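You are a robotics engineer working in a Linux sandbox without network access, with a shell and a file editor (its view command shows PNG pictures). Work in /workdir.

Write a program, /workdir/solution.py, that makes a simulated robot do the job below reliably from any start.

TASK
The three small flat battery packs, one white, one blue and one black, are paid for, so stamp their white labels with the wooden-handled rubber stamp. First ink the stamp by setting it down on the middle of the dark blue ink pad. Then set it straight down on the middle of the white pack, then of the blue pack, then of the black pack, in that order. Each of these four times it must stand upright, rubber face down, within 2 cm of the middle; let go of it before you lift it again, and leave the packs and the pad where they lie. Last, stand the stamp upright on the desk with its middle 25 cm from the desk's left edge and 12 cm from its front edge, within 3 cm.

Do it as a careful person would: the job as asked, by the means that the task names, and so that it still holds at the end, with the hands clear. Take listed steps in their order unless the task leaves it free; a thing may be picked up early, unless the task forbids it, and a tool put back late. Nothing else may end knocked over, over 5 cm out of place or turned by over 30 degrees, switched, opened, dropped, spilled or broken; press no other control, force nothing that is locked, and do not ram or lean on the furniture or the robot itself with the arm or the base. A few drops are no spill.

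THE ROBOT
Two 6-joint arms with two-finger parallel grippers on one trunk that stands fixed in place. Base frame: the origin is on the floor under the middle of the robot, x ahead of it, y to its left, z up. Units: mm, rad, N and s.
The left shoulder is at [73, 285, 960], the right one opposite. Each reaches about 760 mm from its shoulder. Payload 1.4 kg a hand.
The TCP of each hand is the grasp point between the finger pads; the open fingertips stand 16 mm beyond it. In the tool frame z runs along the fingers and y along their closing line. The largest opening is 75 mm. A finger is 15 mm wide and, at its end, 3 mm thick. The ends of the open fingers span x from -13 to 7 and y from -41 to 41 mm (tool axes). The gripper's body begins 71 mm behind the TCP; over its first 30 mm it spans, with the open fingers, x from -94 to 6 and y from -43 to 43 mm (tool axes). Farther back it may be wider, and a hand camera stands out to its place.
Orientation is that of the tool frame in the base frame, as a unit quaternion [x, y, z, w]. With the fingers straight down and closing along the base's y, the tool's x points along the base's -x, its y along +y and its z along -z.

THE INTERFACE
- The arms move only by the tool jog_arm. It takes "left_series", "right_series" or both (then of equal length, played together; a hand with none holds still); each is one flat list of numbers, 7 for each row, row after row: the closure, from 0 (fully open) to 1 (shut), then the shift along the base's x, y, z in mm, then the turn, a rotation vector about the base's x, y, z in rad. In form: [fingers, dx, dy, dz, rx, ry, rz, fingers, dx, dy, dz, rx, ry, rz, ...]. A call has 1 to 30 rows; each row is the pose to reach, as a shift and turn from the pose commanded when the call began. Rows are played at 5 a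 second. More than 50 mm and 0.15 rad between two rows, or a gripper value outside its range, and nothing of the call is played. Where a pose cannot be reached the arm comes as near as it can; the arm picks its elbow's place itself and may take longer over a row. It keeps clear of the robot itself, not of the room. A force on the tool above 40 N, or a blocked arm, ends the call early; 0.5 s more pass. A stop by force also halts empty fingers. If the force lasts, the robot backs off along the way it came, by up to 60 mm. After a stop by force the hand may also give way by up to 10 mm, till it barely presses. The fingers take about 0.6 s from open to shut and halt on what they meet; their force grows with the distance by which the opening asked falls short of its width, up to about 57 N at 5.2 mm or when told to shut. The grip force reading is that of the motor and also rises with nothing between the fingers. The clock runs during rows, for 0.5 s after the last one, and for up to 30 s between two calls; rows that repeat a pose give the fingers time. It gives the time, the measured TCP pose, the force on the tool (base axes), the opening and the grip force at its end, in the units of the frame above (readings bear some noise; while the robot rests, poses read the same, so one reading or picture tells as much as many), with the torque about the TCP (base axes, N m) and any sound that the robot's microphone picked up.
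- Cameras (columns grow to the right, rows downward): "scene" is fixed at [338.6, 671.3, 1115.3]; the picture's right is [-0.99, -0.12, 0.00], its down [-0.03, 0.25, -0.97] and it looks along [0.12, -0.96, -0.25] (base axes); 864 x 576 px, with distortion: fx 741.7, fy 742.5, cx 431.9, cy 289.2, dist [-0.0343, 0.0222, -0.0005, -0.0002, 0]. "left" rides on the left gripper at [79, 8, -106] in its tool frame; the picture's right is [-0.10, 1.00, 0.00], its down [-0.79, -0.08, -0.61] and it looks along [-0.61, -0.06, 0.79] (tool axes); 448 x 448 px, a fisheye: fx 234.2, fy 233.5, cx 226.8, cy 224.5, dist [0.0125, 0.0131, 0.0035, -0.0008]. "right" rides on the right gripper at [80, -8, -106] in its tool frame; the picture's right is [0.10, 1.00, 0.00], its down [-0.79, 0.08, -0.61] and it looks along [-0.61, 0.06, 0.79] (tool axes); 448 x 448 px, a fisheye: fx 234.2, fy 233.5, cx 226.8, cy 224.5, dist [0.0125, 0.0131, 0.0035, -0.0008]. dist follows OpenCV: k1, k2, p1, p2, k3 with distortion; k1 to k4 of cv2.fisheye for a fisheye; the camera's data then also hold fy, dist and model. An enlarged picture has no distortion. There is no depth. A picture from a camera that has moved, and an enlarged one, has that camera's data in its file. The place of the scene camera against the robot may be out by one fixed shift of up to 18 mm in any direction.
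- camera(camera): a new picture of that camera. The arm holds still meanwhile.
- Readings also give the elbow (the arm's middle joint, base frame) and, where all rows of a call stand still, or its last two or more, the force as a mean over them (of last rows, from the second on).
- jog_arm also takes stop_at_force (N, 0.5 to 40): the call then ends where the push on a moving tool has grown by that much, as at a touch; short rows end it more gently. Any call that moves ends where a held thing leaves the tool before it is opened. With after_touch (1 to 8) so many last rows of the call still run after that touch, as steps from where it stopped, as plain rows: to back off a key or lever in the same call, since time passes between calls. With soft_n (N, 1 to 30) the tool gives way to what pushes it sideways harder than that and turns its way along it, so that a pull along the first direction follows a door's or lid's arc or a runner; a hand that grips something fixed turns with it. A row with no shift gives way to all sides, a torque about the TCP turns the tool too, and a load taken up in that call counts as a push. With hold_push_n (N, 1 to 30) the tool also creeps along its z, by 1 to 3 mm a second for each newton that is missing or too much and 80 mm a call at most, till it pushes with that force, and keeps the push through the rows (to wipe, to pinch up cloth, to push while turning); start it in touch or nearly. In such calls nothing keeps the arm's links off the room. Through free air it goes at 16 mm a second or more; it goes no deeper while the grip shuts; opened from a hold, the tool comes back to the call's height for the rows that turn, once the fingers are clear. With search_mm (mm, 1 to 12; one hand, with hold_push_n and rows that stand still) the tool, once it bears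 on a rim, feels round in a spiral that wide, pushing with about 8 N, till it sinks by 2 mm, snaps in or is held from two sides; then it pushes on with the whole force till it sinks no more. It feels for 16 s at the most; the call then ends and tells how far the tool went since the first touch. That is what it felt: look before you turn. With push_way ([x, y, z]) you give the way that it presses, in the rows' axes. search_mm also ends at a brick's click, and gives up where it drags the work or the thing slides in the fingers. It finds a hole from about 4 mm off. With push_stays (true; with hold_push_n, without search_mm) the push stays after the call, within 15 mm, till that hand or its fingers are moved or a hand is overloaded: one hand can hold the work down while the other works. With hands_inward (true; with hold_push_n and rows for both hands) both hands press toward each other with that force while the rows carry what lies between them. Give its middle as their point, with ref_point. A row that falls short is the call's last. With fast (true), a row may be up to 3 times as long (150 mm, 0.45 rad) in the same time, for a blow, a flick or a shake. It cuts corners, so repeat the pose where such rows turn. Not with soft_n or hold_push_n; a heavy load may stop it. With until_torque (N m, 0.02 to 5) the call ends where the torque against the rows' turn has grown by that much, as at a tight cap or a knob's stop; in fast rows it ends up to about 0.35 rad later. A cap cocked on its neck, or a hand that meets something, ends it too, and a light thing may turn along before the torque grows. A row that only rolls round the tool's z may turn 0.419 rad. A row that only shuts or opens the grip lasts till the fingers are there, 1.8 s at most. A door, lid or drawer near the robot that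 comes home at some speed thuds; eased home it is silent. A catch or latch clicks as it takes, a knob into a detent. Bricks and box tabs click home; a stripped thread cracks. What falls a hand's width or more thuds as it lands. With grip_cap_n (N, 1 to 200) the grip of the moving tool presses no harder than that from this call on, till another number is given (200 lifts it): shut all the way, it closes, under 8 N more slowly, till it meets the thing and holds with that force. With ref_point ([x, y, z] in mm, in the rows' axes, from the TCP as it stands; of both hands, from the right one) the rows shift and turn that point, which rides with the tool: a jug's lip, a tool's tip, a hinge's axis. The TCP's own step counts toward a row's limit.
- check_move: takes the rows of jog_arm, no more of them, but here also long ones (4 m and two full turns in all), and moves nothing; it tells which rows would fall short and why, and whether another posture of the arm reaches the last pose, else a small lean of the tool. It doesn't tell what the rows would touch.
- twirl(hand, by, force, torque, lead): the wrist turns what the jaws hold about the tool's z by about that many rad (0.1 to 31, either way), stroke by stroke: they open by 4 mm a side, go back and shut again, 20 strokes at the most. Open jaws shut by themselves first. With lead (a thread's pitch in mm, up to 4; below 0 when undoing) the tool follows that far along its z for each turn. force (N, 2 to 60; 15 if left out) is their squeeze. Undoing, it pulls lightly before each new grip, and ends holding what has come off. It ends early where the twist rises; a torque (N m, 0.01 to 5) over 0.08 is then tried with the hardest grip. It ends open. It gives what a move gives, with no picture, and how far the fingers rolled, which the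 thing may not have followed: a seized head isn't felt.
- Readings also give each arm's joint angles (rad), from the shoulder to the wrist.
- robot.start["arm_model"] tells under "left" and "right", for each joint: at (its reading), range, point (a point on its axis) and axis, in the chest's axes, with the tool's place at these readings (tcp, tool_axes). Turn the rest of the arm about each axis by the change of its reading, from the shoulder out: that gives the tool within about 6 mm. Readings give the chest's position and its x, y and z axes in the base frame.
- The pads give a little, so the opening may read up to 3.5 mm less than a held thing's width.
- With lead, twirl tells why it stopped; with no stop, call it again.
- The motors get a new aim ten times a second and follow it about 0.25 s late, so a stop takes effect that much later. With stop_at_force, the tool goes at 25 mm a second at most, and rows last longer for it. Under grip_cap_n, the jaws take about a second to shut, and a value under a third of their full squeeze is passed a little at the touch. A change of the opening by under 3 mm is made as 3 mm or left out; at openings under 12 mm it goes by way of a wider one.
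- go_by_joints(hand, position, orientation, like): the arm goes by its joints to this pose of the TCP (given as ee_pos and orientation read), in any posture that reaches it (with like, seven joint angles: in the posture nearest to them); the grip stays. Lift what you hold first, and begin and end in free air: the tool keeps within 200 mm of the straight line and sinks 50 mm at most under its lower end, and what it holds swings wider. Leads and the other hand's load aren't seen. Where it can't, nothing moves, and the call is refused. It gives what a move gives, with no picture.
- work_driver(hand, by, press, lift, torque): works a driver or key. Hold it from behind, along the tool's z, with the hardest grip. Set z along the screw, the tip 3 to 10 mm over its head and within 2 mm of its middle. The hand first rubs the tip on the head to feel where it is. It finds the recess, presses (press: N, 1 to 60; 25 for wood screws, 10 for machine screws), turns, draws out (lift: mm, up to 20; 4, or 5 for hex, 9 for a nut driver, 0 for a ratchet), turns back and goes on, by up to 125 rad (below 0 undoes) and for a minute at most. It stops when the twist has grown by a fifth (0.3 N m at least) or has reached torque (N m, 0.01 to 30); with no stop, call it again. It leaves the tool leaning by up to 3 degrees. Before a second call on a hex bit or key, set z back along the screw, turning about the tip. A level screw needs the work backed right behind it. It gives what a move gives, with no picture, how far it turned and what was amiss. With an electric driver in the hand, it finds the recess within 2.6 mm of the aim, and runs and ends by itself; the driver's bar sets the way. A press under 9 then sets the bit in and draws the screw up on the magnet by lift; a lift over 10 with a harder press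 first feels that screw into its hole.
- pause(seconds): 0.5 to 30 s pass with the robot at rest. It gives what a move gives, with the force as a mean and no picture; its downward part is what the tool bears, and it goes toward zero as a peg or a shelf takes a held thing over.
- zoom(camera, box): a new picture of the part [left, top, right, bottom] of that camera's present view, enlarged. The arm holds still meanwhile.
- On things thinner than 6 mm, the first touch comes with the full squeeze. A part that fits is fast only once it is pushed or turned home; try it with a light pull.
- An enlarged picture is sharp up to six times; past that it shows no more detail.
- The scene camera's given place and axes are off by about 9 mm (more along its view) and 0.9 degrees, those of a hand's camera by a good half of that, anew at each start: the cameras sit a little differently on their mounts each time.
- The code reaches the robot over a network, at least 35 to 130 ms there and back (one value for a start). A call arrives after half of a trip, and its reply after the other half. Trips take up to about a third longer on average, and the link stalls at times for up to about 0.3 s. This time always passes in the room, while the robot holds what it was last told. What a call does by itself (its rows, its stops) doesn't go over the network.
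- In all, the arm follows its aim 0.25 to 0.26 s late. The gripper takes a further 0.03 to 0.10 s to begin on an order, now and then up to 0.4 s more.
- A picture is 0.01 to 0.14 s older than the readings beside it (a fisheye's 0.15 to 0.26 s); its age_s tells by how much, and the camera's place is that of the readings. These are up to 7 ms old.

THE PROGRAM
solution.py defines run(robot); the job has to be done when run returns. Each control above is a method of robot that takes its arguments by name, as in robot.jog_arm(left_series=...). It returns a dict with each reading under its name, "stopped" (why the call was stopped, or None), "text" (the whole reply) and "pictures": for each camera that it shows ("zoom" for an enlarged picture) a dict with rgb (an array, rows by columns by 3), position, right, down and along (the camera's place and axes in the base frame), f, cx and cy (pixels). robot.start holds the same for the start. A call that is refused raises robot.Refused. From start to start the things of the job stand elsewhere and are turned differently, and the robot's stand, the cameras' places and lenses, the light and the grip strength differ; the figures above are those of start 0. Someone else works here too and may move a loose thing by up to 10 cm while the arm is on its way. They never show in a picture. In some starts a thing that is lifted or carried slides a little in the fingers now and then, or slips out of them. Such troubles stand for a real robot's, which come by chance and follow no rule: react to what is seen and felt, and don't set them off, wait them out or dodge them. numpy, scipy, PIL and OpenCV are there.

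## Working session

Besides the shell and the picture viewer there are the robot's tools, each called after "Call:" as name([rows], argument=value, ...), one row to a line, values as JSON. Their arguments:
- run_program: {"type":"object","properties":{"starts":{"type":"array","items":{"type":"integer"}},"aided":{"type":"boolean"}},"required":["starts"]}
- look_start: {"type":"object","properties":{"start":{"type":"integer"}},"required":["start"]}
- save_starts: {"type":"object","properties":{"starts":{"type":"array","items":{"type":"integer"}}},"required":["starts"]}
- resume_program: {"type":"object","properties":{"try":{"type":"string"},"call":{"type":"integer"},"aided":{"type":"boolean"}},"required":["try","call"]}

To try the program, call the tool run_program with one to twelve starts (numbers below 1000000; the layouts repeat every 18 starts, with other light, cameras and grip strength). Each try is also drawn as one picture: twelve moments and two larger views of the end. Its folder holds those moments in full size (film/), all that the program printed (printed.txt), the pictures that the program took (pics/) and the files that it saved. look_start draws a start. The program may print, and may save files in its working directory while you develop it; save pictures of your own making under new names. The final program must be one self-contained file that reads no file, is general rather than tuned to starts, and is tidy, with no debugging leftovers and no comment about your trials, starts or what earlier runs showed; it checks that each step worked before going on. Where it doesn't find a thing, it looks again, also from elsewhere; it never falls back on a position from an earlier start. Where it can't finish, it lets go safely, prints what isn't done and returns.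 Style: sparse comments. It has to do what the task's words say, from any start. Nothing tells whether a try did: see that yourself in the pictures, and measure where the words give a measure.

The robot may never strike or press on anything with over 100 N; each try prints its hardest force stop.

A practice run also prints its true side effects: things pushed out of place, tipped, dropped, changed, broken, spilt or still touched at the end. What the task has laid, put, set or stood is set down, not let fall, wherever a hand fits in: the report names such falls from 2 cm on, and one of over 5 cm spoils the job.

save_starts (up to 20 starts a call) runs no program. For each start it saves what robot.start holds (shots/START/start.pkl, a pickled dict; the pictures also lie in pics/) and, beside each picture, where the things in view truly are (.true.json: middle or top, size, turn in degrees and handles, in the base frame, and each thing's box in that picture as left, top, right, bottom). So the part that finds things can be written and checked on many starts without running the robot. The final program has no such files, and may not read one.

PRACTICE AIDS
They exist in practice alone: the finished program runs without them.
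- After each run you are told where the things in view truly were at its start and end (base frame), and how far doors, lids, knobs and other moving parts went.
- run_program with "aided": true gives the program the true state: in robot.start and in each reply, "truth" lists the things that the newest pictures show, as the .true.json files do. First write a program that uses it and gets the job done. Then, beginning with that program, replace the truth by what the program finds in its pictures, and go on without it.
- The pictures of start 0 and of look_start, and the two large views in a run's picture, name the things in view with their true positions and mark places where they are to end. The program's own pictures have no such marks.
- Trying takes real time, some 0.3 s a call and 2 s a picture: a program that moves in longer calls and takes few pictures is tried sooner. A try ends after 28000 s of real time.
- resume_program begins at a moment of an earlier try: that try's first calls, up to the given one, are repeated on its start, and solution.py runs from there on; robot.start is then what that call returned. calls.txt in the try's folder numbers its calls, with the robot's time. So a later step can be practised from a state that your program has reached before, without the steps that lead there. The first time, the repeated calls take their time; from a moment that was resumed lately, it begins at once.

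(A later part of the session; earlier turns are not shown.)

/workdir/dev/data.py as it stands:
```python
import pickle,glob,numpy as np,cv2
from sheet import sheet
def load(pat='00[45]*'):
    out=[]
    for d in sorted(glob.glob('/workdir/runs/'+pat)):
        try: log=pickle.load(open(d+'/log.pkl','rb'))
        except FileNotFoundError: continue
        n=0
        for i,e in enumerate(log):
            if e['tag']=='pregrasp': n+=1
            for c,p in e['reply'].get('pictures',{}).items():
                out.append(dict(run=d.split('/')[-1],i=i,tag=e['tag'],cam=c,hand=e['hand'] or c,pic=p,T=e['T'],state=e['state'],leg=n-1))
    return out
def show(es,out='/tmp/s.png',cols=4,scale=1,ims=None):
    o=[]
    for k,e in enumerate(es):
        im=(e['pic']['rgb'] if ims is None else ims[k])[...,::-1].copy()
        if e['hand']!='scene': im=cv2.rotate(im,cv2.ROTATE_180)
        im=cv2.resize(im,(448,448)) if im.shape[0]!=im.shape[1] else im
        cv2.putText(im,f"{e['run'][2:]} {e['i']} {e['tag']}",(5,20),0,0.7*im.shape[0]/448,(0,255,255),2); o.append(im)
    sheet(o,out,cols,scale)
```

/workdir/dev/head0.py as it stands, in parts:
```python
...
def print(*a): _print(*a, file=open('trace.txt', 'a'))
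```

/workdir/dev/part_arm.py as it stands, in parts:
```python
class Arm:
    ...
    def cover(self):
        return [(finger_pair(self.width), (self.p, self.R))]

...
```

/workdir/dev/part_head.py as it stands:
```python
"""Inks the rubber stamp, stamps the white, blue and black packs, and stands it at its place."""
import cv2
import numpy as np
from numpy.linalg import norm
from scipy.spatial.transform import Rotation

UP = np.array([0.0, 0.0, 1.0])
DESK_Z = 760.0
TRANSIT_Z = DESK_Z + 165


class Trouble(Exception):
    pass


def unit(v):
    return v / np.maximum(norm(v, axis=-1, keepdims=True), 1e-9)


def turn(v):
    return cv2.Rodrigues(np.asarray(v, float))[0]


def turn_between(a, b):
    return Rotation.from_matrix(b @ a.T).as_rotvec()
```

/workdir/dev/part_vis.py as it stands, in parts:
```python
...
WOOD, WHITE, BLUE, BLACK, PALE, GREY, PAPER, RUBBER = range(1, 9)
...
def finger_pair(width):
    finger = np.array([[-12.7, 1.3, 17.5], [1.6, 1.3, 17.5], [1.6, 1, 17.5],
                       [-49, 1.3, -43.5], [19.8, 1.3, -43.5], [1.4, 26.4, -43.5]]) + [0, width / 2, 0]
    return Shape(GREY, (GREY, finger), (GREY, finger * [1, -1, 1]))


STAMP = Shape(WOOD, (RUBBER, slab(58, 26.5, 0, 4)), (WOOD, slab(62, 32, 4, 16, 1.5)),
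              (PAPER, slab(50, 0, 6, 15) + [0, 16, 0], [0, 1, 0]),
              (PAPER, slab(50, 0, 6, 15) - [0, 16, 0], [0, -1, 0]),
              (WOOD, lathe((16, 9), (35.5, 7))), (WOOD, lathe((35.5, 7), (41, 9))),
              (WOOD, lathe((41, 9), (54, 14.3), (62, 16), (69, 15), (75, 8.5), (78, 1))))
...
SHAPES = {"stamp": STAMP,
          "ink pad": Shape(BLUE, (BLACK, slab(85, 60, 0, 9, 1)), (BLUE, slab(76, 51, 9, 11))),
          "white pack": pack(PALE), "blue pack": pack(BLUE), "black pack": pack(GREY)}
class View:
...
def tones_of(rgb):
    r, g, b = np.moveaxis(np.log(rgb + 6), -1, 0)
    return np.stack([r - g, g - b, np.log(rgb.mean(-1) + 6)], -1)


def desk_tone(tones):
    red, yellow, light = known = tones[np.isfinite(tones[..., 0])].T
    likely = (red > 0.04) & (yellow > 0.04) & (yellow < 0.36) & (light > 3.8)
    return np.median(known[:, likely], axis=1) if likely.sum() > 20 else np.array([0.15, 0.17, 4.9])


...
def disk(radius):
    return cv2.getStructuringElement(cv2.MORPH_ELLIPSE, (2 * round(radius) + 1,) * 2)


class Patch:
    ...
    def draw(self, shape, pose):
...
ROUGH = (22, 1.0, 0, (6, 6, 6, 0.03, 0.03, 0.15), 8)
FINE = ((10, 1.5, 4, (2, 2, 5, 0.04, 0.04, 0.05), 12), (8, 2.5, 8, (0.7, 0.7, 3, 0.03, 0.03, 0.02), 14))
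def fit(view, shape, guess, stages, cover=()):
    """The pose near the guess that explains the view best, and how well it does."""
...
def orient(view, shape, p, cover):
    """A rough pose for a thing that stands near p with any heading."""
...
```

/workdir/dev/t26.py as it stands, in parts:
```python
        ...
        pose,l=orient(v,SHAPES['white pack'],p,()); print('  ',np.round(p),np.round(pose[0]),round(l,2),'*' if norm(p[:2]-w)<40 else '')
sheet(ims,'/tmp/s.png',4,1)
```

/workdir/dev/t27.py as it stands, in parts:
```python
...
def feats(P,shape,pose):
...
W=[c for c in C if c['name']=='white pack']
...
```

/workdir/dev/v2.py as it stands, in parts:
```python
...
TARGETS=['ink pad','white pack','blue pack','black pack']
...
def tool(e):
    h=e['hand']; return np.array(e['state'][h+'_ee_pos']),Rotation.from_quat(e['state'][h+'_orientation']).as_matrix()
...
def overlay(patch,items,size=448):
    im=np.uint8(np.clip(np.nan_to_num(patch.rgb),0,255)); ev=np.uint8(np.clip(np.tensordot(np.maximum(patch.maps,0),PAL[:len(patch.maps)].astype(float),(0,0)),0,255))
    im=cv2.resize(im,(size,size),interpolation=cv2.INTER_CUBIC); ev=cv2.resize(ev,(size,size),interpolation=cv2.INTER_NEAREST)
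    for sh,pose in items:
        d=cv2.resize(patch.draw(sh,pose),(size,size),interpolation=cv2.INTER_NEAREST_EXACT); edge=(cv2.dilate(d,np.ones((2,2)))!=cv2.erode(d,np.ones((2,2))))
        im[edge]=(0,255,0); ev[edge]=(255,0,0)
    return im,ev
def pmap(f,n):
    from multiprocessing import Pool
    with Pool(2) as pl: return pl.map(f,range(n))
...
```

```bash
cd /workdir/dev; cut -c1-150 ../runs/013_start1000/trace.txt | head -60; python - <<'E'
import pickle
log=pickle.load(open('/workdir/runs/013_start1000/log.pkl','rb'))
print([ (e['tag'] if e['tag']!='note' else 'n:'+e['note'][0]) for e in log[:70]])
print([type(x) for x in [e for e in log if e['tag']=='note' and e['note'][0]=='confirm'][0]['note']])
E
```

```text
[3 8.3] corner 0.98 [400.6 352.  760. ] 
[6 16.5] mount right [0.8 1.4 4.2] 
[8 16.5] confirm stamp [433.9 -84.5 756.1] [438.8 -81.8 746.4] 0.93 1:0.93 halo:0.01 dark:0.00 seen:1.00  
[9 16.5] confirm ink pad [ 540.  -116.5  758.2] [ 547.4 -113.2  749.5] 0.82 4:0.33 3:1.00 halo:0.00 dark:0.00 seen:1.00  
[10 16.5] confirm white pack [ 629.2 -272.9  753.2] [ 627.6 -271.1  754. ] 0.70 5:-0.09 2:0.94 halo:0.00 dark:0.00 seen:1.00  
[11 16.5] confirm blue pack [ 482.4 -303.6  757.8] [ 485.8 -307.   751. ] 0.93 3:0.86 2:0.96 halo:0.00 dark:0.06 seen:1.00  
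[12 16.5] confirm black pack [ 457.2 -199.3  753.9] [ 458.2 -200.1  752.1] 0.67 4:0.33 2:0.95 halo:0.00 dark:0.01 seen:1.00  
[15 22.9] confirm stamp [438.8 -81.8 746.4] [443.6 -77.5 754.7] 0.94 1:0.95 halo:0.01 dark:0.00 seen:1.00  
[15 22.9] take 70 [ 32.4   4.5 104.7] [3.6 5.9 8.3] 
[18 24.7] confirm stamp [443.6 -77.5 754.7] [441.4 -76.2 756.3] 0.92 1:0.93 halo:0.02 dark:0.00 seen:1.00  
[18 24.7] take 45 [ 8.1  3.  50.8] [-2.4  1.3  1.6] 
[21 27.0] confirm stamp [441.4 -76.2 756.3] [441.  -74.2 756.9] 0.84 1:0.85 halo:0.02 dark:0.01 seen:1.00  
[21 27.0] take 0 [-0.3  1.9  0.3] [-1.2  1.6  0.5] 
[22 28.7] closed 28.90 
[25 32.4] held 0.74 [-0.7 -1.5  0.3] 0.07 28.90 
[26 32.4] confirm ink pad [ 547.4 -113.2  749.5] [ 548.  -111.6  755.3] 0.84 4:0.52 3:1.00 halo:0.00 dark:0.00 seen:0.89  
[26 32.4] way [  0.6   4.7 -26.6] -1.53 
[29 36.8] low [-1.  -0.5  6.1] 
[30 37.9] touch [0.2 0.7 1.1] 
[32 41.3] pressed 1.10 [2.9 1.3 1.7] 
[36 44.4] confirm stamp [ 549.9 -109.5  768.2] [ 549.2 -110.8  767.7] 0.89 1:0.90 halo:0.01 dark:0.21 seen:1.00  
[36 44.4] after ink pad [ 1.2  0.8 12.3] 
[40 47.7] confirm stamp [ 549.2 -110.8  767.7] [ 549.5 -111.6  767.8] 0.81 1:0.82 halo:0.01 dark:0.22 seen:1.00  
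[40 47.7] take 0 [ 1.4  0.3 -0.8] [-1.   1.   0.1] 
[41 49.4] closed 28.80 
[44 53.7] held 0.71 [-0.2 -1.3  0.2] 1.46 28.80 
[45 53.7] confirm white pack [ 627.6 -271.1  754. ] [ 619.3 -269.4  754.7] 0.68 5:0.15 2:0.91 halo:0.00 dark:0.00 seen:0.98  
[45 53.7] way [ -8.2   3.5 -26.5] -2.09 
[46 56.3] low [-0.8 -0.6  6.7] 
[47 57.6] touch [ 1.  -0.4  1.9] 
[49 61.0] pressed 1.30 [ 3.8 -0.8  2.6] 
[53 63.7] confirm stamp [ 621.3 -269.2  767.6] [ 621.5 -270.2  766.7] 0.85 1:0.88 halo:0.03 dark:0.07 seen:1.00  
[53 63.7] after white pack [ 2.2 -0.9 11.9] 
[59 68.9] confirm stamp [ 621.5 -270.2  766.7] [ 621.6 -270.7  766.7] 0.77 1:0.81 halo:0.04 dark:0.10 seen:1.00  
[59 68.9] take 0 [ 1.9  0.9 -1.2] [-2.   1.1 -0.1] 
[60 70.6] closed 28.80 
[63 74.5] held 0.71 [ 0.1 -2.  -0.1] 1.06 28.80 
[64 74.5] confirm blue pack [ 485.8 -307.   751. ] [ 478.8 -301.   754.4] 0.90 3:0.87 2:0.92 halo:0.00 dark:0.00 seen:1.00  
[64 74.5] way [ -5.6   9.9 -27. ] -2.46 
[68 79.6] low [-1.1 -0.3  6.8] 
[69 81.0] touch [-0.1 -0.2  0.1] 
[71 84.3] pressed 0.80 [ 2.3 -0.1  0.6] 
[75 87.2] confirm stamp [ 479.4 -299.3  765.8] [ 477.6 -301.3  765.8] 0.87 1:0.87 halo:0.01 dark:0.12 seen:1.00  
[75 87.2] after blue pack [-1.2 -0.3 11.4] 
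[78 89.5] confirm stamp [ 477.6 -301.3  765.8] [ 477.9 -300.1  765.7] 0.79 1:0.79 halo:0.01 dark:0.12 seen:1.00  
[78 89.5] take 0 [ 1.8  3.3 -1.1] [-0.5  3.6 -0.1] 
[81 91.0] confirm stamp [ 477.9 -300.1  765.7] [ 478.2 -297.8  765.8] 0.80 1:0.80 halo:0.01 dark:0.11 seen:1.00  
[81 91.0] take 0 [ 1.3  3.3 -0.3] [0.2 2.3 0.1] 
[85 93.5] confirm stamp [ 478.2 -297.8  765.8] [ 478.6 -298.1  766. ] 0.79 1:0.79 halo:0.01 dark:0.12 seen:1.00  
[85 93.5] take 0 [0.9 0.8 0.2] [ 0.4 -0.2  0.2] 
[86 95.1] closed 28.90 
[89 98.4] held 0.75 [-0.3 -0.9  0.1] 0.71 28.90 
[90 98.4] confirm black pack [ 458.2 -200.1  752.1] [ 461.  -192.8  752.4] 0.79 4:0.65 2:0.93 halo:0.00 dark:0.02 seen:0.94  
[90 98.4] way [  1.8   8.2 -28.9] -3.29 
[92 101.7] low [1.2 0.4 7.6] 
[93 103.0] touch [2.7 0.7 3. ] 
[95 106.4] pressed 0.70 [4.3 1.7 3.3] 
[99 109.1] confirm stamp [ 463.4 -191.   766. ] [ 462.5 -194.1  766.1] 0.87 1:0.89 halo:0.02 dark:0.17 seen:1.00  
[99 109.1] after black pack [ 1.5 -1.3 13.7] 
[102 111.4] confirm stamp [ 462.5 -194.1  766.1] [ 463.1 -193.1  766.1] 0.78 1:0.79 halo:0.01 dark:0.16 seen:1.00  
['start', 'jog_arm', 'jog_arm', 'find_corner', 'n:corner', 'jog_arm', 'jog_arm', 'calibrate', 'n:mount', 'survey', 'survey_zoom', 'n:confirm', 'survey_zoom', 'n:confirm', 'survey_zoom', 'n:confirm', 'survey_zoom', 'n:confirm', 'survey_zoom', 'n:confirm', 'jog_arm', 'take', 'take_zoom', 'n:confirm', 'n:take', 'jog_arm', 'take', 'take_zoom', 'n:confirm', 'n:take', 'jog_arm', 'take', 'take_zoom', 'n:confirm', 'n:take', 'jog_arm', 'n:closed', 'jog_arm', 'jog_arm', 'align', 'n:held', 'align_zoom', 'n:confirm', 'n:way', 'jog_arm', 'jog_arm', 'jog_arm', 'n:low', 'jog_arm', 'n:touch', 'jog_arm', 'jog_arm', 'n:pressed', 'jog_arm', 'jog_arm', 'stamp_on', 'stamp_on_zoom', 'n:confirm', 'n:after',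 'jog_arm', 'jog_arm', 'take', 'take_zoom', 'n:confirm', 'n:take', 'jog_arm', 'n:closed', 'jog_arm', 'jog_arm', 'align']
[<class 'str'>, <class 'str'>, <class 'tuple'>, <class 'tuple'>, <class 'numpy.float64'>, <class 'dict'>]
```

```bash
cd /workdir/dev; cat > t30.py <<'E'
from v2 import *
def tl(state,h): return np.array(state[h+'_ee_pos']),Rotation.from_quat(state[h+'_orientation']).as_matrix()
def confs(pat):
    out=[]
    for d in sorted(glob.glob('/workdir/runs/'+pat)):
        try: log=pickle.load(open(d+'/log.pkl','rb'))
        except Exception: continue
        mounts={}; grip=None; full=None
        for i,e in enumerate(log[:600]):
            if e['tag']=='align': full=e
            if e['tag']=='note' and e['note'][0]=='mount': mounts[e['note'][1]]=e['note'][2]
            if e['tag']=='note' and e['note'][0]=='confirm':
                z=log[i-1]; 
                if 'zoom' not in z['reply'].get('pictures',{}): continue
                _,name,guess,pose,l,terms=e['note'][:6]; tp=tl(z['state'],z['hand'])
                if name=='stamp' and z['tag']=='take_zoom': grip=(pose[0]-tp[0])@tp[1],tp[1].T@pose[1]
                out.append(dict(run=d.split('/')[-1],i=i,tag=z['tag'],name=name,guess=guess,pose=pose,l=l,hand=z['hand'],state=z['state'],pic=z['reply']['pictures']['zoom'],mount=mounts.get(z['hand'],np.zeros(3)),grip=grip,tp=tp,full=full and full['reply']['pictures'][full['hand']]))
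    return out
C=[c for c in confs('01[23]_*') if c['name']!='stamp']
def setup(c):
    tp=c['tp']; sh=-tp[1]@c['mount']; cover=[(finger_pair(c['state'][c['hand']+'_width']),tp)]
    if c['tag']=='align_zoom':
        s,_=fit(View(c['full'],sh),STAMP,(tp[0]+tp[1]@c['grip'][0],tp[1]@c['grip'][1]),(ROUGH,*FINE)); cover.append((STAMP,s))
    return View(c['pic'],sh),cover
def one(k):
    c=C[k]; v,cover=setup(c); out={}
    for n in ([c['name']] if c['name']=='ink pad' else TARGETS[1:]):
        pose,l=fit(v,SHAPES[n],c['guess'],(ROUGH,*FINE),cover); out[n]=pose,l,fit.patch.signs
    return out
if __name__=='__main__':
    O=pmap(one,len(C)); pickle.dump(O,open('/tmp/o30.pkl','wb'))
E
cat > t31.py <<'E'
from t30 import *
O=pickle.load(open('/tmp/o30.pkl','rb'))
for tag in ('survey_zoom','align_zoom'):
  for n in TARGETS:
    S=[(c,o) for c,o in zip(C,O) if c['tag']==tag and c['name']==n and c['l']>0.3]
    print(tag,n,len(S),'new',np.round(np.percentile([o[n][1] for c,o in S],[0,10,50,100]),2),'shift',np.round(np.percentile([norm(o[n][0][0]-c['pose'][0]) for c,o in S],[50,90,100]),1), 'rival',np.round(max([o[m][1] for c,o in S for m in o if m!=n] or [0]),2))
    for c,o in S:
        if o[n][1]<0.4 or any(o[m][1]>o[n][1]-0.2 for m in o if m!=n): print('   ',c['run'],c['i'],round(c['l'],2),{m[:5]:(round(x[1],2),np.round(x[2],2).tolist(),round(x[0][0][2])) for m,x in o.items() if m==n or x[1]>0})
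E
time python t30.py; python t31.py | cut -c1-250 | head -60
```

```text
survey_zoom ink pad 13 new [0.47 0.57 0.79 0.86] shift [0. 0. 0.] rival 0
survey_zoom white pack 15 new [-0.5   0.33  0.7   0.82] shift [0. 0. 0.] rival 0.88
    012_start300 15 0.57 {'white': (np.float64(0.36), [0.57, 0.66, 1.62, 0.21], 719), 'blue ': (np.float64(0.23), [0.25, 0.94, 1.62, 0.02], 747), 'black': (np.float64(0.88), [0.91, 0.94, 1.62, 0.02], 747)}
    013_start1002 15 0.62 {'white': (np.float64(0.35), [0.62, 0.74, 1.49, 0.27], 721), 'blue ': (np.float64(0.24), [0.27, 0.96, 1.48, 0.03], 749), 'black': (np.float64(0.88), [0.91, 0.96, 1.47, 0.03], 750)}
    013_start1006 15 0.64 {'white': (np.float64(0.34), [0.64, 0.95, 0.66, 0.29], 743)}
    013_start1008 15 0.6 {'white': (np.float64(0.32), [0.61, 0.74, 1.29, 0.29], 710), 'blue ': (np.float64(0.17), [0.24, 0.98, 1.43, 0.07], 741), 'black': (np.float64(0.83), [0.9, 0.98, 1.43, 0.07], 741)}
    013_start1010 15 0.48 {'white': (np.float64(-0.5), [0.48, 0.89, 1.63, 0.99], 762)}
survey_zoom blue pack 13 new [0.83 0.85 0.89 0.95] shift [0. 0. 0.] rival 0.11
survey_zoom black pack 13 new [0.74 0.82 0.84 0.89] shift [0.3 2.1 5.2] rival 0.48
align_zoom ink pad 18 new [0.63 0.68 0.76 0.9 ] shift [0.1 0.3 1.9] rival 0
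align_zoom white pack 52 new [-0.28 -0.12  0.33  0.77] shift [ 0.1  3.5 53.3] rival 0.86
    013_start1006 73 0.73 {'white': (np.float64(0.39), [0.73, 0.94, 0.58, 0.2], 754)}
    013_start1008 94 0.66 {'white': (np.float64(0.31), [0.66, 0.98, 1.46, 0.35], 732), 'blue ': (np.float64(0.15), [0.24, 0.98, 1.48, 0.09], 742), 'black': (np.float64(0.85), [0.88, 0.98, 1.53, 0.03], 751)}
    013_start1008 96 0.64 {'white': (np.float64(0.28), [0.65, 0.96, 1.54, 0.37], 731), 'blue ': (np.float64(0.02), [0.26, 0.95, 1.69, 0.24], 737), 'black': (np.float64(0.86), [0.89, 0.94, 1.56, 0.03], 751)}
    013_start1008 98 0.58 {'white': (np.float64(0.26), [0.58, 0.84, 1.72, 0.32], 732), 'black': (np.float64(0.71), [0.82, 0.94, 1.75, 0.11], 744)}
    013_start1008 114 0.52 {'white': (np.float64(0.18), [0.52, 0.84, 1.07, 0.34], 736), 'black': (np.float64(0.84), [0.9, 1.0, 1.08, 0.06], 748)}
    013_start1008 116 0.59 {'white': (np.float64(0.15), [0.64, 0.99, 1.36, 0.49], 723), 'blue ': (np.float64(0.05), [0.18, 0.85, 1.18, 0.13], 735), 'black': (np.float64(0.78), [0.88, 0.99, 1.46, 0.1], 739)}
    013_start1008 122 0.68 {'white': (np.float64(0.36), [0.69, 0.92, 1.63, 0.32], 731), 'black': (np.float64(0.19), [0.69, 0.89, 1.96, 0.49], 726)}
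    013_start1008 124 0.7 {'white': (np.float64(0.41), [0.7, 0.94, 1.61, 0.29], 732), 'blue ': (np.float64(0.24), [0.24, 0.93, 1.63, 0.0], 754), 'black': (np.float64(0.83), [0.83, 0.94, 1.65, 0.0], 755)}
    013_start1008 126 0.6 {'white': (np.float64(0.37), [0.6, 0.74, 1.55, 0.23], 741), 'blue ': (np.float64(0.26), [0.26, 0.93, 1.68, 0.0], 751), 'black': (np.float64(0.84), [0.84, 0.93, 1.66, 0.0], 755)}
    013_start1008 128 0.7 {'white': (np.float64(0.33), [0.76, 0.93, 1.06, 0.43], 748)}
    013_start1010 110 0.53 {'white': (np.float64(0.27), [0.58, 0.9, 0.31, 0.04], 769)}
    013_start1010 116 0.37 {'white': (np.float64(-0.28), [-0.01, 0.0, -0.1, 0.18], 774)}
    013_start1010 162 0.4 {'white': (np.float64(-0.18), [0.61, 0.57, -0.07, 0.12], 757)}
    013_start1010 206 0.47 {'white': (np.float64(-0.25), [0.65, 0.99, 0.02, 0.27], 776)}
    013_start1010 234 0.64 {'white': (np.float64(0.31), [0.68, 0.97, 0.36, 0.04], 783)}
    013_start1010 242 0.38 {'white': (np.float64(-0.09), [0.47, 0.6, -0.03, 0.07], 774)}
    013_start1010 254 0.44 {'white': (np.float64(-0.13), [0.63, 0.48, -0.06, 0.07], 759)}
    013_start1010 260 0.63 {'white': (np.float64(-0.15), [0.81, 0.98, 0.02, 0.17], 781)}
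    013_start1010 325 0.54 {'white': (np.float64(0.01), [0.56, 0.97, 0.01, 0.0], 776)}
    013_start1010 333 0.64 {'white': (np.float64(-0.05), [0.69, 0.9, 0.0, 0.05], 756)}
    013_start1010 341 0.77 {'white': (np.float64(0.09), [0.79, 0.99, 0.11, 0.02], 809)}
    013_start1010 347 0.32 {'white': (np.float64(-0.05), [0.29, 0.49, -0.05, 0.0], 799)}
    013_start1010 364 0.62 {'white': (np.float64(0.25), [0.69, 0.92, 0.32, 0.07], 789)}
    013_start1010 370 0.33 {'white': (np.float64(-0.12), [0.39, 0.6, -0.06, 0.06], 794)}
    013_start1010 434 0.63 {'white': (np.float64(0.36), [0.7, 0.98, 0.43, 0.07], 787)}
    013_start1010 442 0.41 {'white': (np.float64(-0.09), [0.49, 0.78, -0.03, 0.06], 787)}
    013_start1010 467 0.58 {'white': (np.float64(-0.02), [0.75, 0.98, -0.01, 0.0], 765)}
    013_start1010 475 0.53 {'white': (np.float64(-0.09), [0.63, 0.58, -0.05, 0.04], 800)}
    013_start1010 539 0.63 {'white': (np.float64(0.32), [0.71, 0.98, 0.4, 0.07], 788)}
    013_start1010 545 0.34 {'white': (np.float64(-0.12), [0.39, 0.59, -0.06, 0.06], 794)}
    013_start1010 574 0.3 {'white': (np.float64(-0.07), [0.33, 0.47, -0.06, 0.01], 777)}
    013_start1010 582 0.46 {'white': (np.float64(-0.06), [0.52, 0.67, -0.01, 0.05], 772)}
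align_zoom blue pack 14 new [0.71 0.79 0.88 0.96] shift [0.1 0.3 0.6] rival 0.08
align_zoom black pack 13 new [0.76 0.77 0.83 0.89] shift [0.3 0.6 0.8] rival 0.34
real	1m24.246s
user	2m41.783s
sys	0m0.540s
```

```bash
cd /workdir/dev; cat > t32.py <<'E'
from t30 import *
import sys
want=[('1006',15),('1006',73),('1008',94),('1008',128),('1010',234),('1010',434),('1010',15),('1002',15)]
ims=[]
for r,i in want:
    c=[c for c in C if c['run'].endswith(r) and c['i']==i][0]; v,cover=setup(c); sh=SHAPES[c['name']]
    pose,l=fit(v,sh,c['guess'],(ROUGH,*FINE),cover); a,b=overlay(fit.patch,[(sh,pose)],300)
    cv2.putText(a,f'{r} {i} {l:.2f}',(5,20),0,0.6,(255,255,0),2); ims.append(np.vstack([cv2.resize(c['pic']['rgb'],(300,300)),a,b]))
cv2.imwrite('/tmp/s.png',np.hstack(ims)[...,::-1])
E
python t32.py; grep -n "white\|way\|STOP" ../runs/013_start1008/trace.txt | cut -c1-140 | head -40
```

```text
5:[10 16.7] confirm white pack [ 453.5 -274.   731.7] [ 459.8 -278.   710.2] 0.60 5:-0.09 2:0.73 halo:0.00 dark:0.26 seen:1.00  
19:[29 37.5] way [  5.5 -19.2 -23.7] -0.20 
22:[32 39.8] way [  6.1   2.5 -13.4] 2.07 
36:[58 67.5] confirm white pack [ 459.8 -278.   710.2] [ 493.  -279.9  731.7] 0.66 5:-0.11 2:0.97 halo:0.01 dark:0.34 seen:1.00  
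37:[59 67.5] confirm white pack [ 499.8 -278.9  726.8] [ 493.8 -279.8  730.9] 0.64 5:-0.12 2:0.94 halo:0.01 dark:0.35 seen:1.00  
38:[60 67.5] confirm white pack [ 509.8 -278.3  720.3] [ 495.7 -280.7  732. ] 0.58 5:-0.14 2:0.83 halo:0.00 dark:0.32 seen:1.00  
39:[61 67.5] confirm white pack [ 662.  -221.3  710. ] [ 662.8 -223.2  710. ] 0.00 5:0.00 2:0.00 halo:0.00 dark:0.00 seen:0.00  
41:[64 72.4] confirm white pack [ 459.8 -278.   710.2] [ 501.6 -274.5  713.7] -0.00 5:-0.02 2:0.00 halo:0.00 dark:0.00 seen:0.00  
42:[65 72.4] confirm white pack [ 513.  -240.9  710.5] [ 525.3 -232.6  710.6] 0.00 5:0.00 2:0.00 halo:0.00 dark:0.00 seen:0.00  
43:[66 72.4] confirm white pack [ 497.1 -292.6  712.1] [ 508.1 -290.   712. ] 0.00 5:0.00 2:0.00 halo:0.00 dark:0.00 seen:0.00  
45:[69 76.1] confirm white pack [ 459.8 -278.   710.2] [ 489.9 -284.   736. ] 0.52 5:-0.13 2:0.82 halo:0.00 dark:0.33 seen:1.00  
46:[70 76.1] confirm white pack [ 514.  -288.2  722.2] [ 512.5 -286.2  723.1] 0.59 5:-0.11 2:0.97 halo:0.05 dark:0.43 seen:1.00  
47:[70 76.1] way [117.6 -98.1 -55.4] -35.93 
49:[73 80.5] confirm white pack [ 512.5 -286.2  723.1] [ 481.3 -280.2  731.3] 0.68 5:-0.11 2:0.91 halo:0.01 dark:0.30 seen:1.00  
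50:[74 80.5] confirm white pack [ 475.9 -282.4  736.9] [ 480.7 -280.3  732. ] 0.70 5:-0.11 2:0.93 halo:0.01 dark:0.27 seen:1.00  
51:[75 80.5] confirm white pack [ 477.5 -282.2  735.7] [ 475.3 -283.5  741.3] 0.60 5:0.03 2:0.74 halo:0.00 dark:0.23 seen:1.00  
52:[76 80.5] confirm white pack [ 683.5 -336.3  741.3] [ 659.  -333.7  747.4] 0.70 5:0.25 2:0.92 halo:0.01 dark:0.23 seen:0.60  
53:[76 80.5] way [147.8 -47.1 -39.6] -11.62 
55:[79 86.3] confirm white pack [ 659.  -333.7  747.4] [ 636.4 -337.1  758.8] 0.74 5:0.33 2:0.93 halo:0.00 dark:0.00 seen:1.00  
56:[79 86.3] way [-20.1  -2.6 -25.3] -0.16 
58:[82 88.4] confirm white pack [ 636.4 -337.1  758.8] [ 637.1 -336.2  759.9] 0.72 5:0.41 2:0.93 halo:0.00 dark:0.00 seen:1.00  
59:[82 88.4] way [  4.5   0.1 -21.4] 0.89 
64:[93 101.6] after white pack [1.9 1.3 8. ] 
72:[107 113.8] way [  5.2 -13.3 -27.6] -2.64 
75:[110 115.6] way [ -2.3  -4.5 -29.2] -2.65 
88:[132 138.2] way [  9.5 -14.  -28.6] -3.12 
91:[135 139.9] way [ -1.7  -2.1 -27.5] -1.81 
```

View /tmp/s.png

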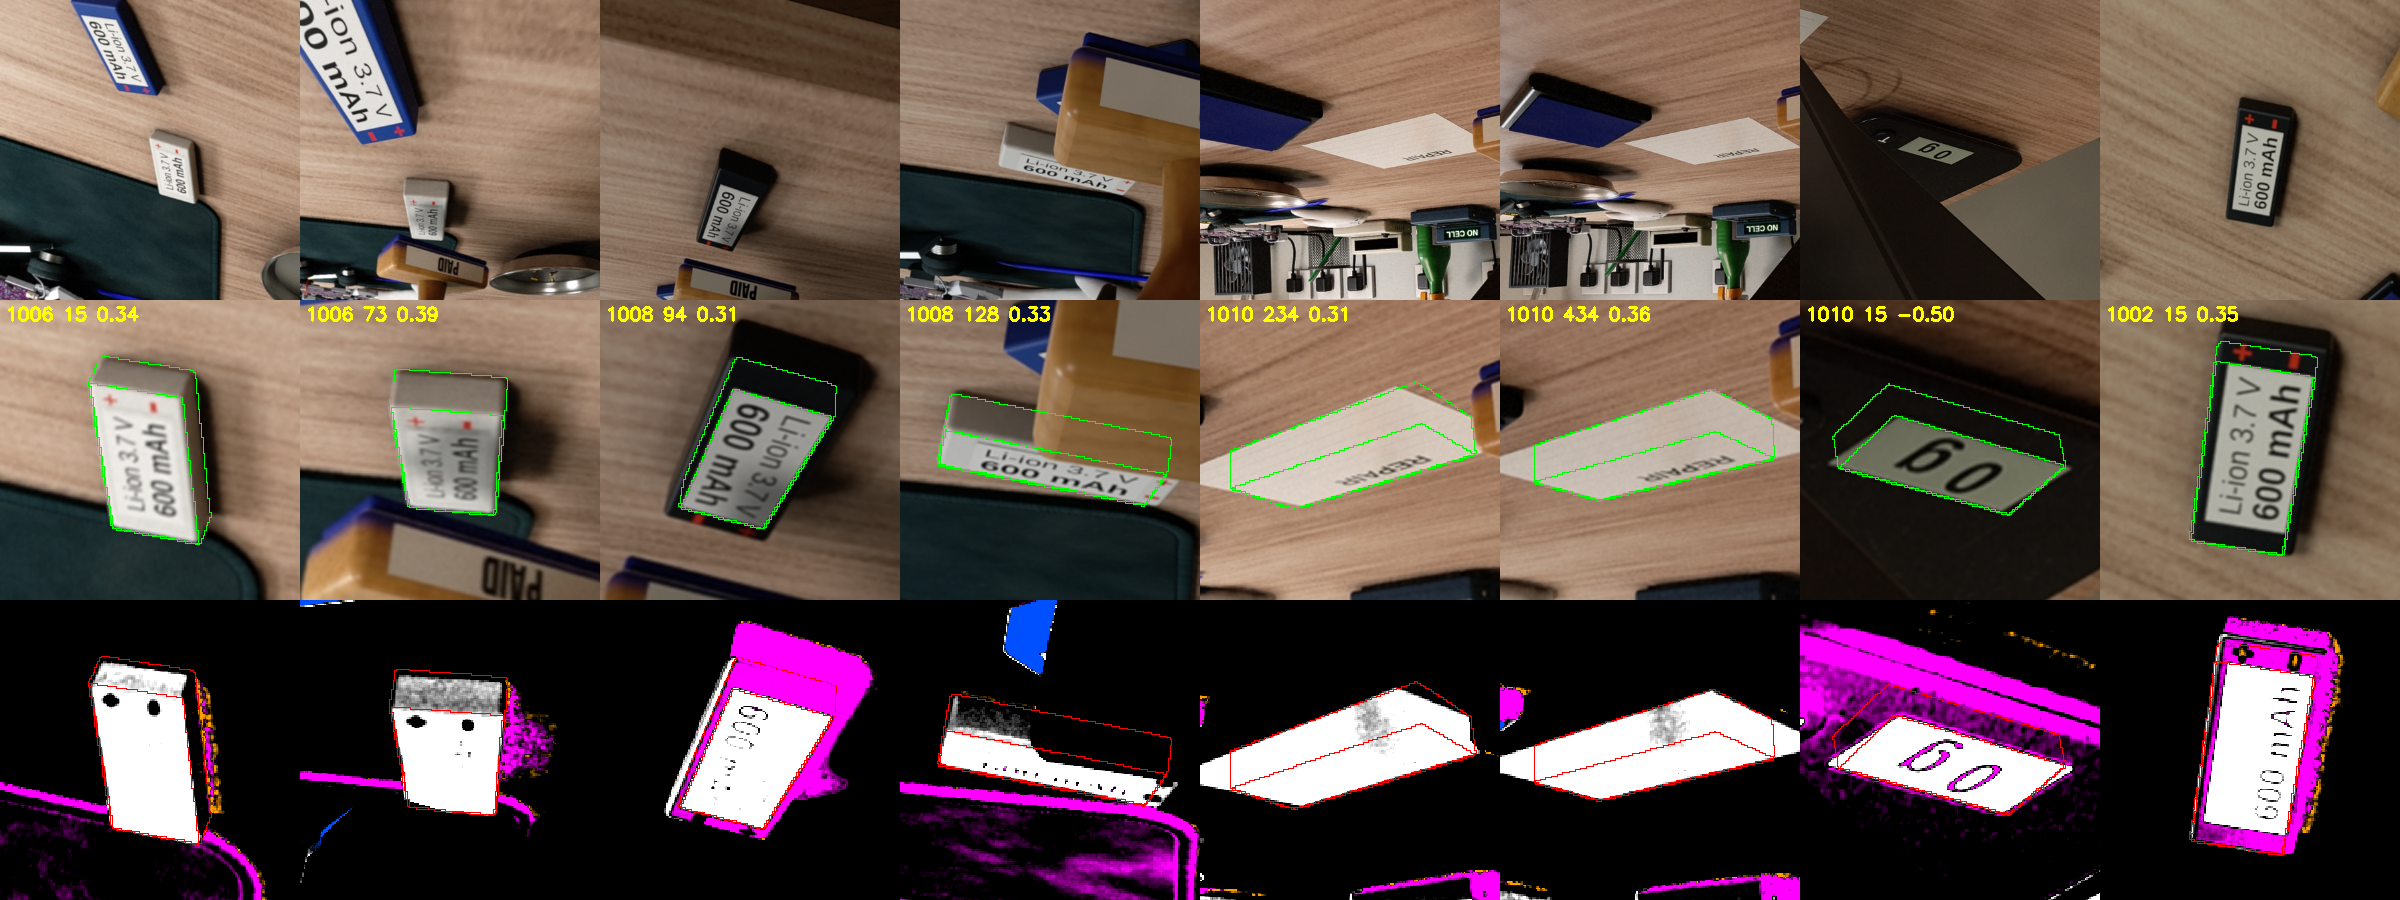

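```bash
cd /workdir/dev; cat > t33.py <<'E'
from t27 import *
import t30
def feats2(P,shape,pose):
    image=P.draw(shape,pose); f=feats(P,shape,pose)
    mean=lambda x,m: float(x[m&P.seen].sum()/max((m&P.seen).sum(),m.sum()/2,1))
    t=tones_of(cv2.GaussianBlur(np.nan_to_num(P.rgb),(0,0),0.4*P.scale)+10); d=desk_tone(tones_of(P.rgb))
    red=(t[...,0]-np.maximum(t[...,1],0))*P.seen
    inner=cv2.erode(np.uint8(image>0),disk(P.scale))>0
    f['red']=float(np.sort(red[inner])[-int(3*P.scale**2)]) if inner.sum()>50 else 0
    f['desk']=float(d[0]-d[1])
    halo=(cv2.dilate(image,disk(7*P.scale))>0)&(cv2.dilate(image,disk(2*P.scale))==0)
    f['own']=mean(np.maximum(P.maps[WHITE],0),halo)
    f['z']=float(pose[0][2]-760); f['tilt']=float(np.degrees(norm(pose[1][:2,2]))); f['dist']=float(norm(pose[0]-P.at))
    return f
H=[c for c in t30.C if c['tag']=='align_zoom' and c['name']!='ink pad']
def one(k):
    if k<len(W):
        c=W[k]; tp=tool(c); v=View(c['pic'],-tp[1]@c['mount']); cover=[(finger_pair(75),tp)]
    else:
        c=H[k-len(W)]; v,cover=t30.setup(c)
    out={}
    for n in TARGETS[1:]:
        sh=SHAPES[n]
        g=orient(v,sh,c['p'],cover)[0] if k<len(W) else c['guess']
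        pose,l=fit(v,sh,g,(ROUGH,*FINE)[k<len(W):],cover); out[n]=feats2(fit.patch,sh,pose)
    return out
if __name__=='__main__':
    pickle.dump(pmap(one,len(W)+len(H)),open('/tmp/o33.pkl','wb'))
E
cat > t34.py <<'E'
from t33 import *
O=pickle.load(open('/tmp/o33.pkl','rb'))
def stat(ts,ks=('body','all','halo','own','text','red','z','tilt')):
    return ' '.join(f"{k}:"+'/'.join((f'{x:.2f}'.replace('0.','.') if k not in('z','tilt') else f'{x:.0f}') for x in np.percentile([t[k] for t in ts],[0,5,50,95,100])) for k in ks)
for who in TARGETS[1:]:
    S=[o[who] for c,o in zip(W,O) if c['who']==who and o[who]['dist']<600]; print('survey',who,len(S),stat(S))
    S=[o[who] for c,o in zip(H,O[len(W):]) if c['name']==who and c['l']>0.3 and not c['run'].endswith(('1010','1008'))]; print('hover ',who,len(S),stat(S))
for m in TARGETS[1:]:
    S=[o[m] for c,o in zip(W,O) if c['who']=='-' and min(o[m]['all'],o[m]['cue'])>0.3]; print('false',m,len(S),stat(S))
    S=[o[m] for c,o in zip(W,O) if c['who'] not in('-',m) and min(o[m]['all'],o[m]['cue'])>0.3]; print('other',m,len(S),stat(S) if S else '')
S=[o['white pack'] for c,o in zip(H,O[len(W):]) if c['run'].endswith('1010') and c['l']>0.3]; print('1010',len(S),stat(S))
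E
time python t33.py; python t34.py
```

```text
survey white pack 40 body:-.44/-.38/.28/.49/.50 all:.09/.20/.71/.84/.85 halo:.00/.00/.00/.10/.29 own:.00/.00/.00/.00/.02 text:.06/.07/.11/.14/.14 red:.05/.19/.32/.44/.47 z:-21/-17/-6/8/11 tilt:1/1/2/6/8
hover  white pack 15 body:.11/.14/.39/.49/.49 all:.52/.57/.73/.82/.82 halo:.00/.00/.02/.12/.20 own:.00/.00/.00/.00/.00 text:.07/.08/.11/.14/.15 red:.03/.11/.24/.48/.48 z:-8/-7/-0/10/10 tilt:1/1/1/4/5
survey blue pack 41 body:.02/.15/.86/.95/.98 all:.22/.31/.90/.94/.95 halo:.00/.00/.00/.16/.20 own:.00/.00/.00/.03/.06 text:.12/.12/.17/.21/.22 red:.27/.38/.81/.97/1.04 z:-26/-19/-9/3/9 tilt:1/2/4/6/11
hover  blue pack 12 body:.69/.75/.86/.95/.96 all:.80/.82/.90/.95/.96 halo:.00/.00/.00/.06/.10 own:.00/.00/.00/.01/.01 text:.12/.12/.17/.22/.24 red:.14/.34/.87/.94/.95 z:-8/-7/-1/6/7 tilt:1/2/3/5/5
survey black pack 45 body:.38/.54/.71/.84/.85 all:.50/.57/.83/.88/.91 halo:.00/.00/.02/.09/.10 own:.00/.00/.00/.00/.00 text:.10/.12/.17/.21/.22 red:.34/.49/.73/.97/1.02 z:-18/-17/-9/2/8 tilt:0/1/3/5/7
hover  black pack 11 body:.64/.66/.85/.90/.91 all:.79/.80/.87/.92/.93 halo:.00/.00/.03/.09/.11 own:.00/.00/.00/.00/.00 text:.11/.12/.16/.22/.24 red:.10/.11/.87/1.02/1.05 z:-8/-8/-2/6/6 tilt:1/1/3/4/4
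false white pack 218 body:-.24/-.13/.40/.50/.50 all:.30/.41/.79/.88/.91 halo:.21/.39/.63/1.00/1.00 own:.00/.00/.45/.65/1.00 text:.00/.01/.02/.18/.19 red:-.27/-.06/.00/.10/.91 z:-11/-0/38/68/79 tilt:0/2/15/23/29
other white pack 48 body:-.88/-.80/-.19/.05/.26 all:.30/.31/.44/.63/.66 halo:.00/.00/.11/.31/.34 own:.00/.00/.00/.04/.05 text:.09/.10/.15/.19/.19 red:-.04/.05/.74/.98/1.01 z:-51/-46/-30/-7/-2 tilt:0/1/2/9/10
false blue pack 5 body:-.31/-.24/.06/.71/.86 all:.30/.31/.38/.81/.91 halo:.03/.21/.94/.94/.94 own:.00/.02/.52/.57/.57 text:.00/.00/.01/.18/.22 red:.04/.05/.10/.52/.61 z:-2/0/16/27/29 tilt:4/5/10/17/18
other blue pack 0 
false black pack 97 body:-.52/-.20/.75/.96/.98 all:.31/.36/.73/.89/.93 halo:.00/.49/.86/.98/1.00 own:.00/.00/.14/.68/1.00 text:.00/.01/.07/.19/.22 red:-.30/-.11/.08/.16/.52 z:-12/-2/21/49/57 tilt:2/3/10/21/22
other black pack 0 
1010 26 body:-.15/-.09/.44/.50/.50 all:-.01/.30/.63/.78/.81 halo:.00/.00/.06/.18/.27 own:.00/.00/.06/.18/.27 text:.00/.01/.01/.08/.08 red:.00/.02/.02/.06/.07 z:-4/-2/19/40/49 tilt:1/1/3/12/22
real	3m15.017s
user	6m25.273s
sys	0m0.965s
```

```bash
cd /workdir/dev; cat > t35.py <<'E'
from t33 import *
O=pickle.load(open('/tmp/o33.pkl','rb'))
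def like(f):
    marks=np.clip((f['red']-0.08)/0.1,0,1)
    return min(f['all'],f['cue'],10*f['text']-0.1)-f['own']-(1-marks)*0.25-(1-0.7*marks)*(f['halo']-f['own'])-max(0,abs(f['z']+5)-18)/30
def show(c,o,m,who): 
    f=o[m]; print('  ',c['run'][4:],c['i'],c['hand'],who,'->',m,round(like(f),2),' '.join(f'{a}:{f[a]:.2f}' for a in ('all','cue','halo','own','text','red','z','tilt','dist')))
T=[];F=[]
for c,o in list(zip(W,O))+list(zip(H,O[len(W):])):
    m=max(o,key=lambda m:like(o[m])); l=like(o[m])
    who=c.get('who') or ('-' if c['run'].endswith('1010') or c['l']<0.3 else c['name'])
    if 'who' not in c and c['run'].endswith('1008') and c['name']=='white pack' and c['i']<128: continue
    if who=='-':
        F.append(l)
        if l>0.05: show(c,o,m,who)
    elif o[who]['dist']<600:
        T.append(l)
        if who!=m or l<0.35: show(c,o,m,who)
print(np.round(np.percentile(T,[0,5,10,50]),2),np.round(np.percentile(F,[50,90,95,100]),2))
E
python t35.py | head -50
```

```text
   start1010 52 left blue pack -> blue pack 0.14 all:0.22 cue:0.42 halo:0.18 own:0.05 text:0.12 red:0.38 z:-3.63 tilt:4.00 dist:502.28
   start2004 46 left white pack -> white pack 0.14 all:0.17 cue:0.42 halo:0.10 own:0.00 text:0.09 red:0.19 z:-13.23 tilt:1.50 dist:507.42
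   start2007 17 right black pack -> black pack 0.3 all:0.50 cue:0.30 halo:0.01 own:0.00 text:0.15 red:0.67 z:-9.81 tilt:7.41 dist:345.85
   start2007 19 right white pack -> white pack 0.09 all:0.36 cue:0.42 halo:0.03 own:0.02 text:0.12 red:0.05 z:-14.13 tilt:3.06 dist:419.13
   start2007 44 left - -> black pack 0.3 all:0.56 cue:0.40 halo:0.00 own:0.00 text:0.11 red:0.52 z:16.22 tilt:9.17 dist:639.27
   start2007 46 left - -> blue pack 0.73 all:0.91 cue:0.97 halo:0.03 own:0.00 text:0.22 red:0.61 z:18.07 tilt:7.58 dist:535.40
   start2009 48 left white pack -> white pack 0.07 all:0.09 cue:0.26 halo:0.09 own:0.00 text:0.11 red:0.24 z:-8.73 tilt:0.59 dist:555.79
   start2009 50 left blue pack -> blue pack 0.24 all:0.31 cue:0.48 halo:0.16 own:0.03 text:0.12 red:0.28 z:-13.44 tilt:1.91 dist:554.28
   start2012 44 left white pack -> white pack 0.1 all:0.20 cue:0.17 halo:0.21 own:0.00 text:0.06 red:0.24 z:-2.20 tilt:1.68 dist:541.29
   start2018 48 left blue pack -> blue pack 0.19 all:0.29 cue:0.65 halo:0.20 own:0.06 text:0.14 red:0.39 z:-4.41 tilt:3.86 dist:511.61
   start2019 48 left blue pack -> blue pack 0.3 all:0.43 cue:0.32 halo:0.06 own:0.00 text:0.14 red:0.27 z:-3.28 tilt:1.77 dist:534.29
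   start1007 76 right white pack -> white pack 0.34 all:0.60 cue:0.96 halo:0.00 own:0.00 text:0.10 red:0.03 z:-6.25 tilt:1.10 dist:166.79
   start1008 128 right white pack -> white pack 0.08 all:0.76 cue:0.93 halo:0.43 own:0.01 text:0.12 red:0.01 z:-11.91 tilt:3.78 dist:309.64
   start1010 99 left - -> white pack 0.08 all:0.40 cue:0.95 halo:0.74 own:0.14 text:0.13 red:0.20 z:7.51 tilt:2.79 dist:140.58
   start1010 133 left - -> white pack 0.23 all:0.63 cue:0.97 halo:0.07 own:0.07 text:0.06 red:0.05 z:11.62 tilt:3.33 dist:219.95
   start1010 150 left - -> white pack 0.37 all:0.62 cue:0.96 halo:0.00 own:0.00 text:0.08 red:0.04 z:11.58 tilt:3.43 dist:220.66
[0.07 0.3  0.56 0.81] [-0.74 -0.34 -0.25  0.73]
```

```bash
cd /workdir/dev; cat > t36.py <<'E'
from t33 import *
ims=[]
for r,i,n in [('1010',150,'white pack'),('1010',99,'white pack'),('1007',76,'white pack'),('2007',19,'white pack'),('2007',17,'black pack'),('2009',48,'white pack')]:
    c=[c for c in W+H if c['run'].endswith(r) and c['i']==i][0]; sh=SHAPES[n]
    if 'who' in c: tp=tool(c); v=View(c['pic'],-tp[1]@c['mount']); cover=[(finger_pair(75),tp)]; g=orient(v,sh,c['p'],cover)[0]
    else: v,cover=t30.setup(c); g=c['guess']
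    pose,l=fit(v,sh,g,(ROUGH,*FINE),cover); a,b=overlay(fit.patch,[(sh,pose)],280)
    cv2.putText(a,f'{r} {i} {l:.2f}',(5,20),0,0.6,(255,255,0),2); ims.append(np.vstack([cv2.resize(c['pic']['rgb'],(280,280)),a,b]))
cv2.imwrite('/tmp/s.png',np.hstack(ims)[...,::-1])
E
python t36.py
```

```text
(no output)
```

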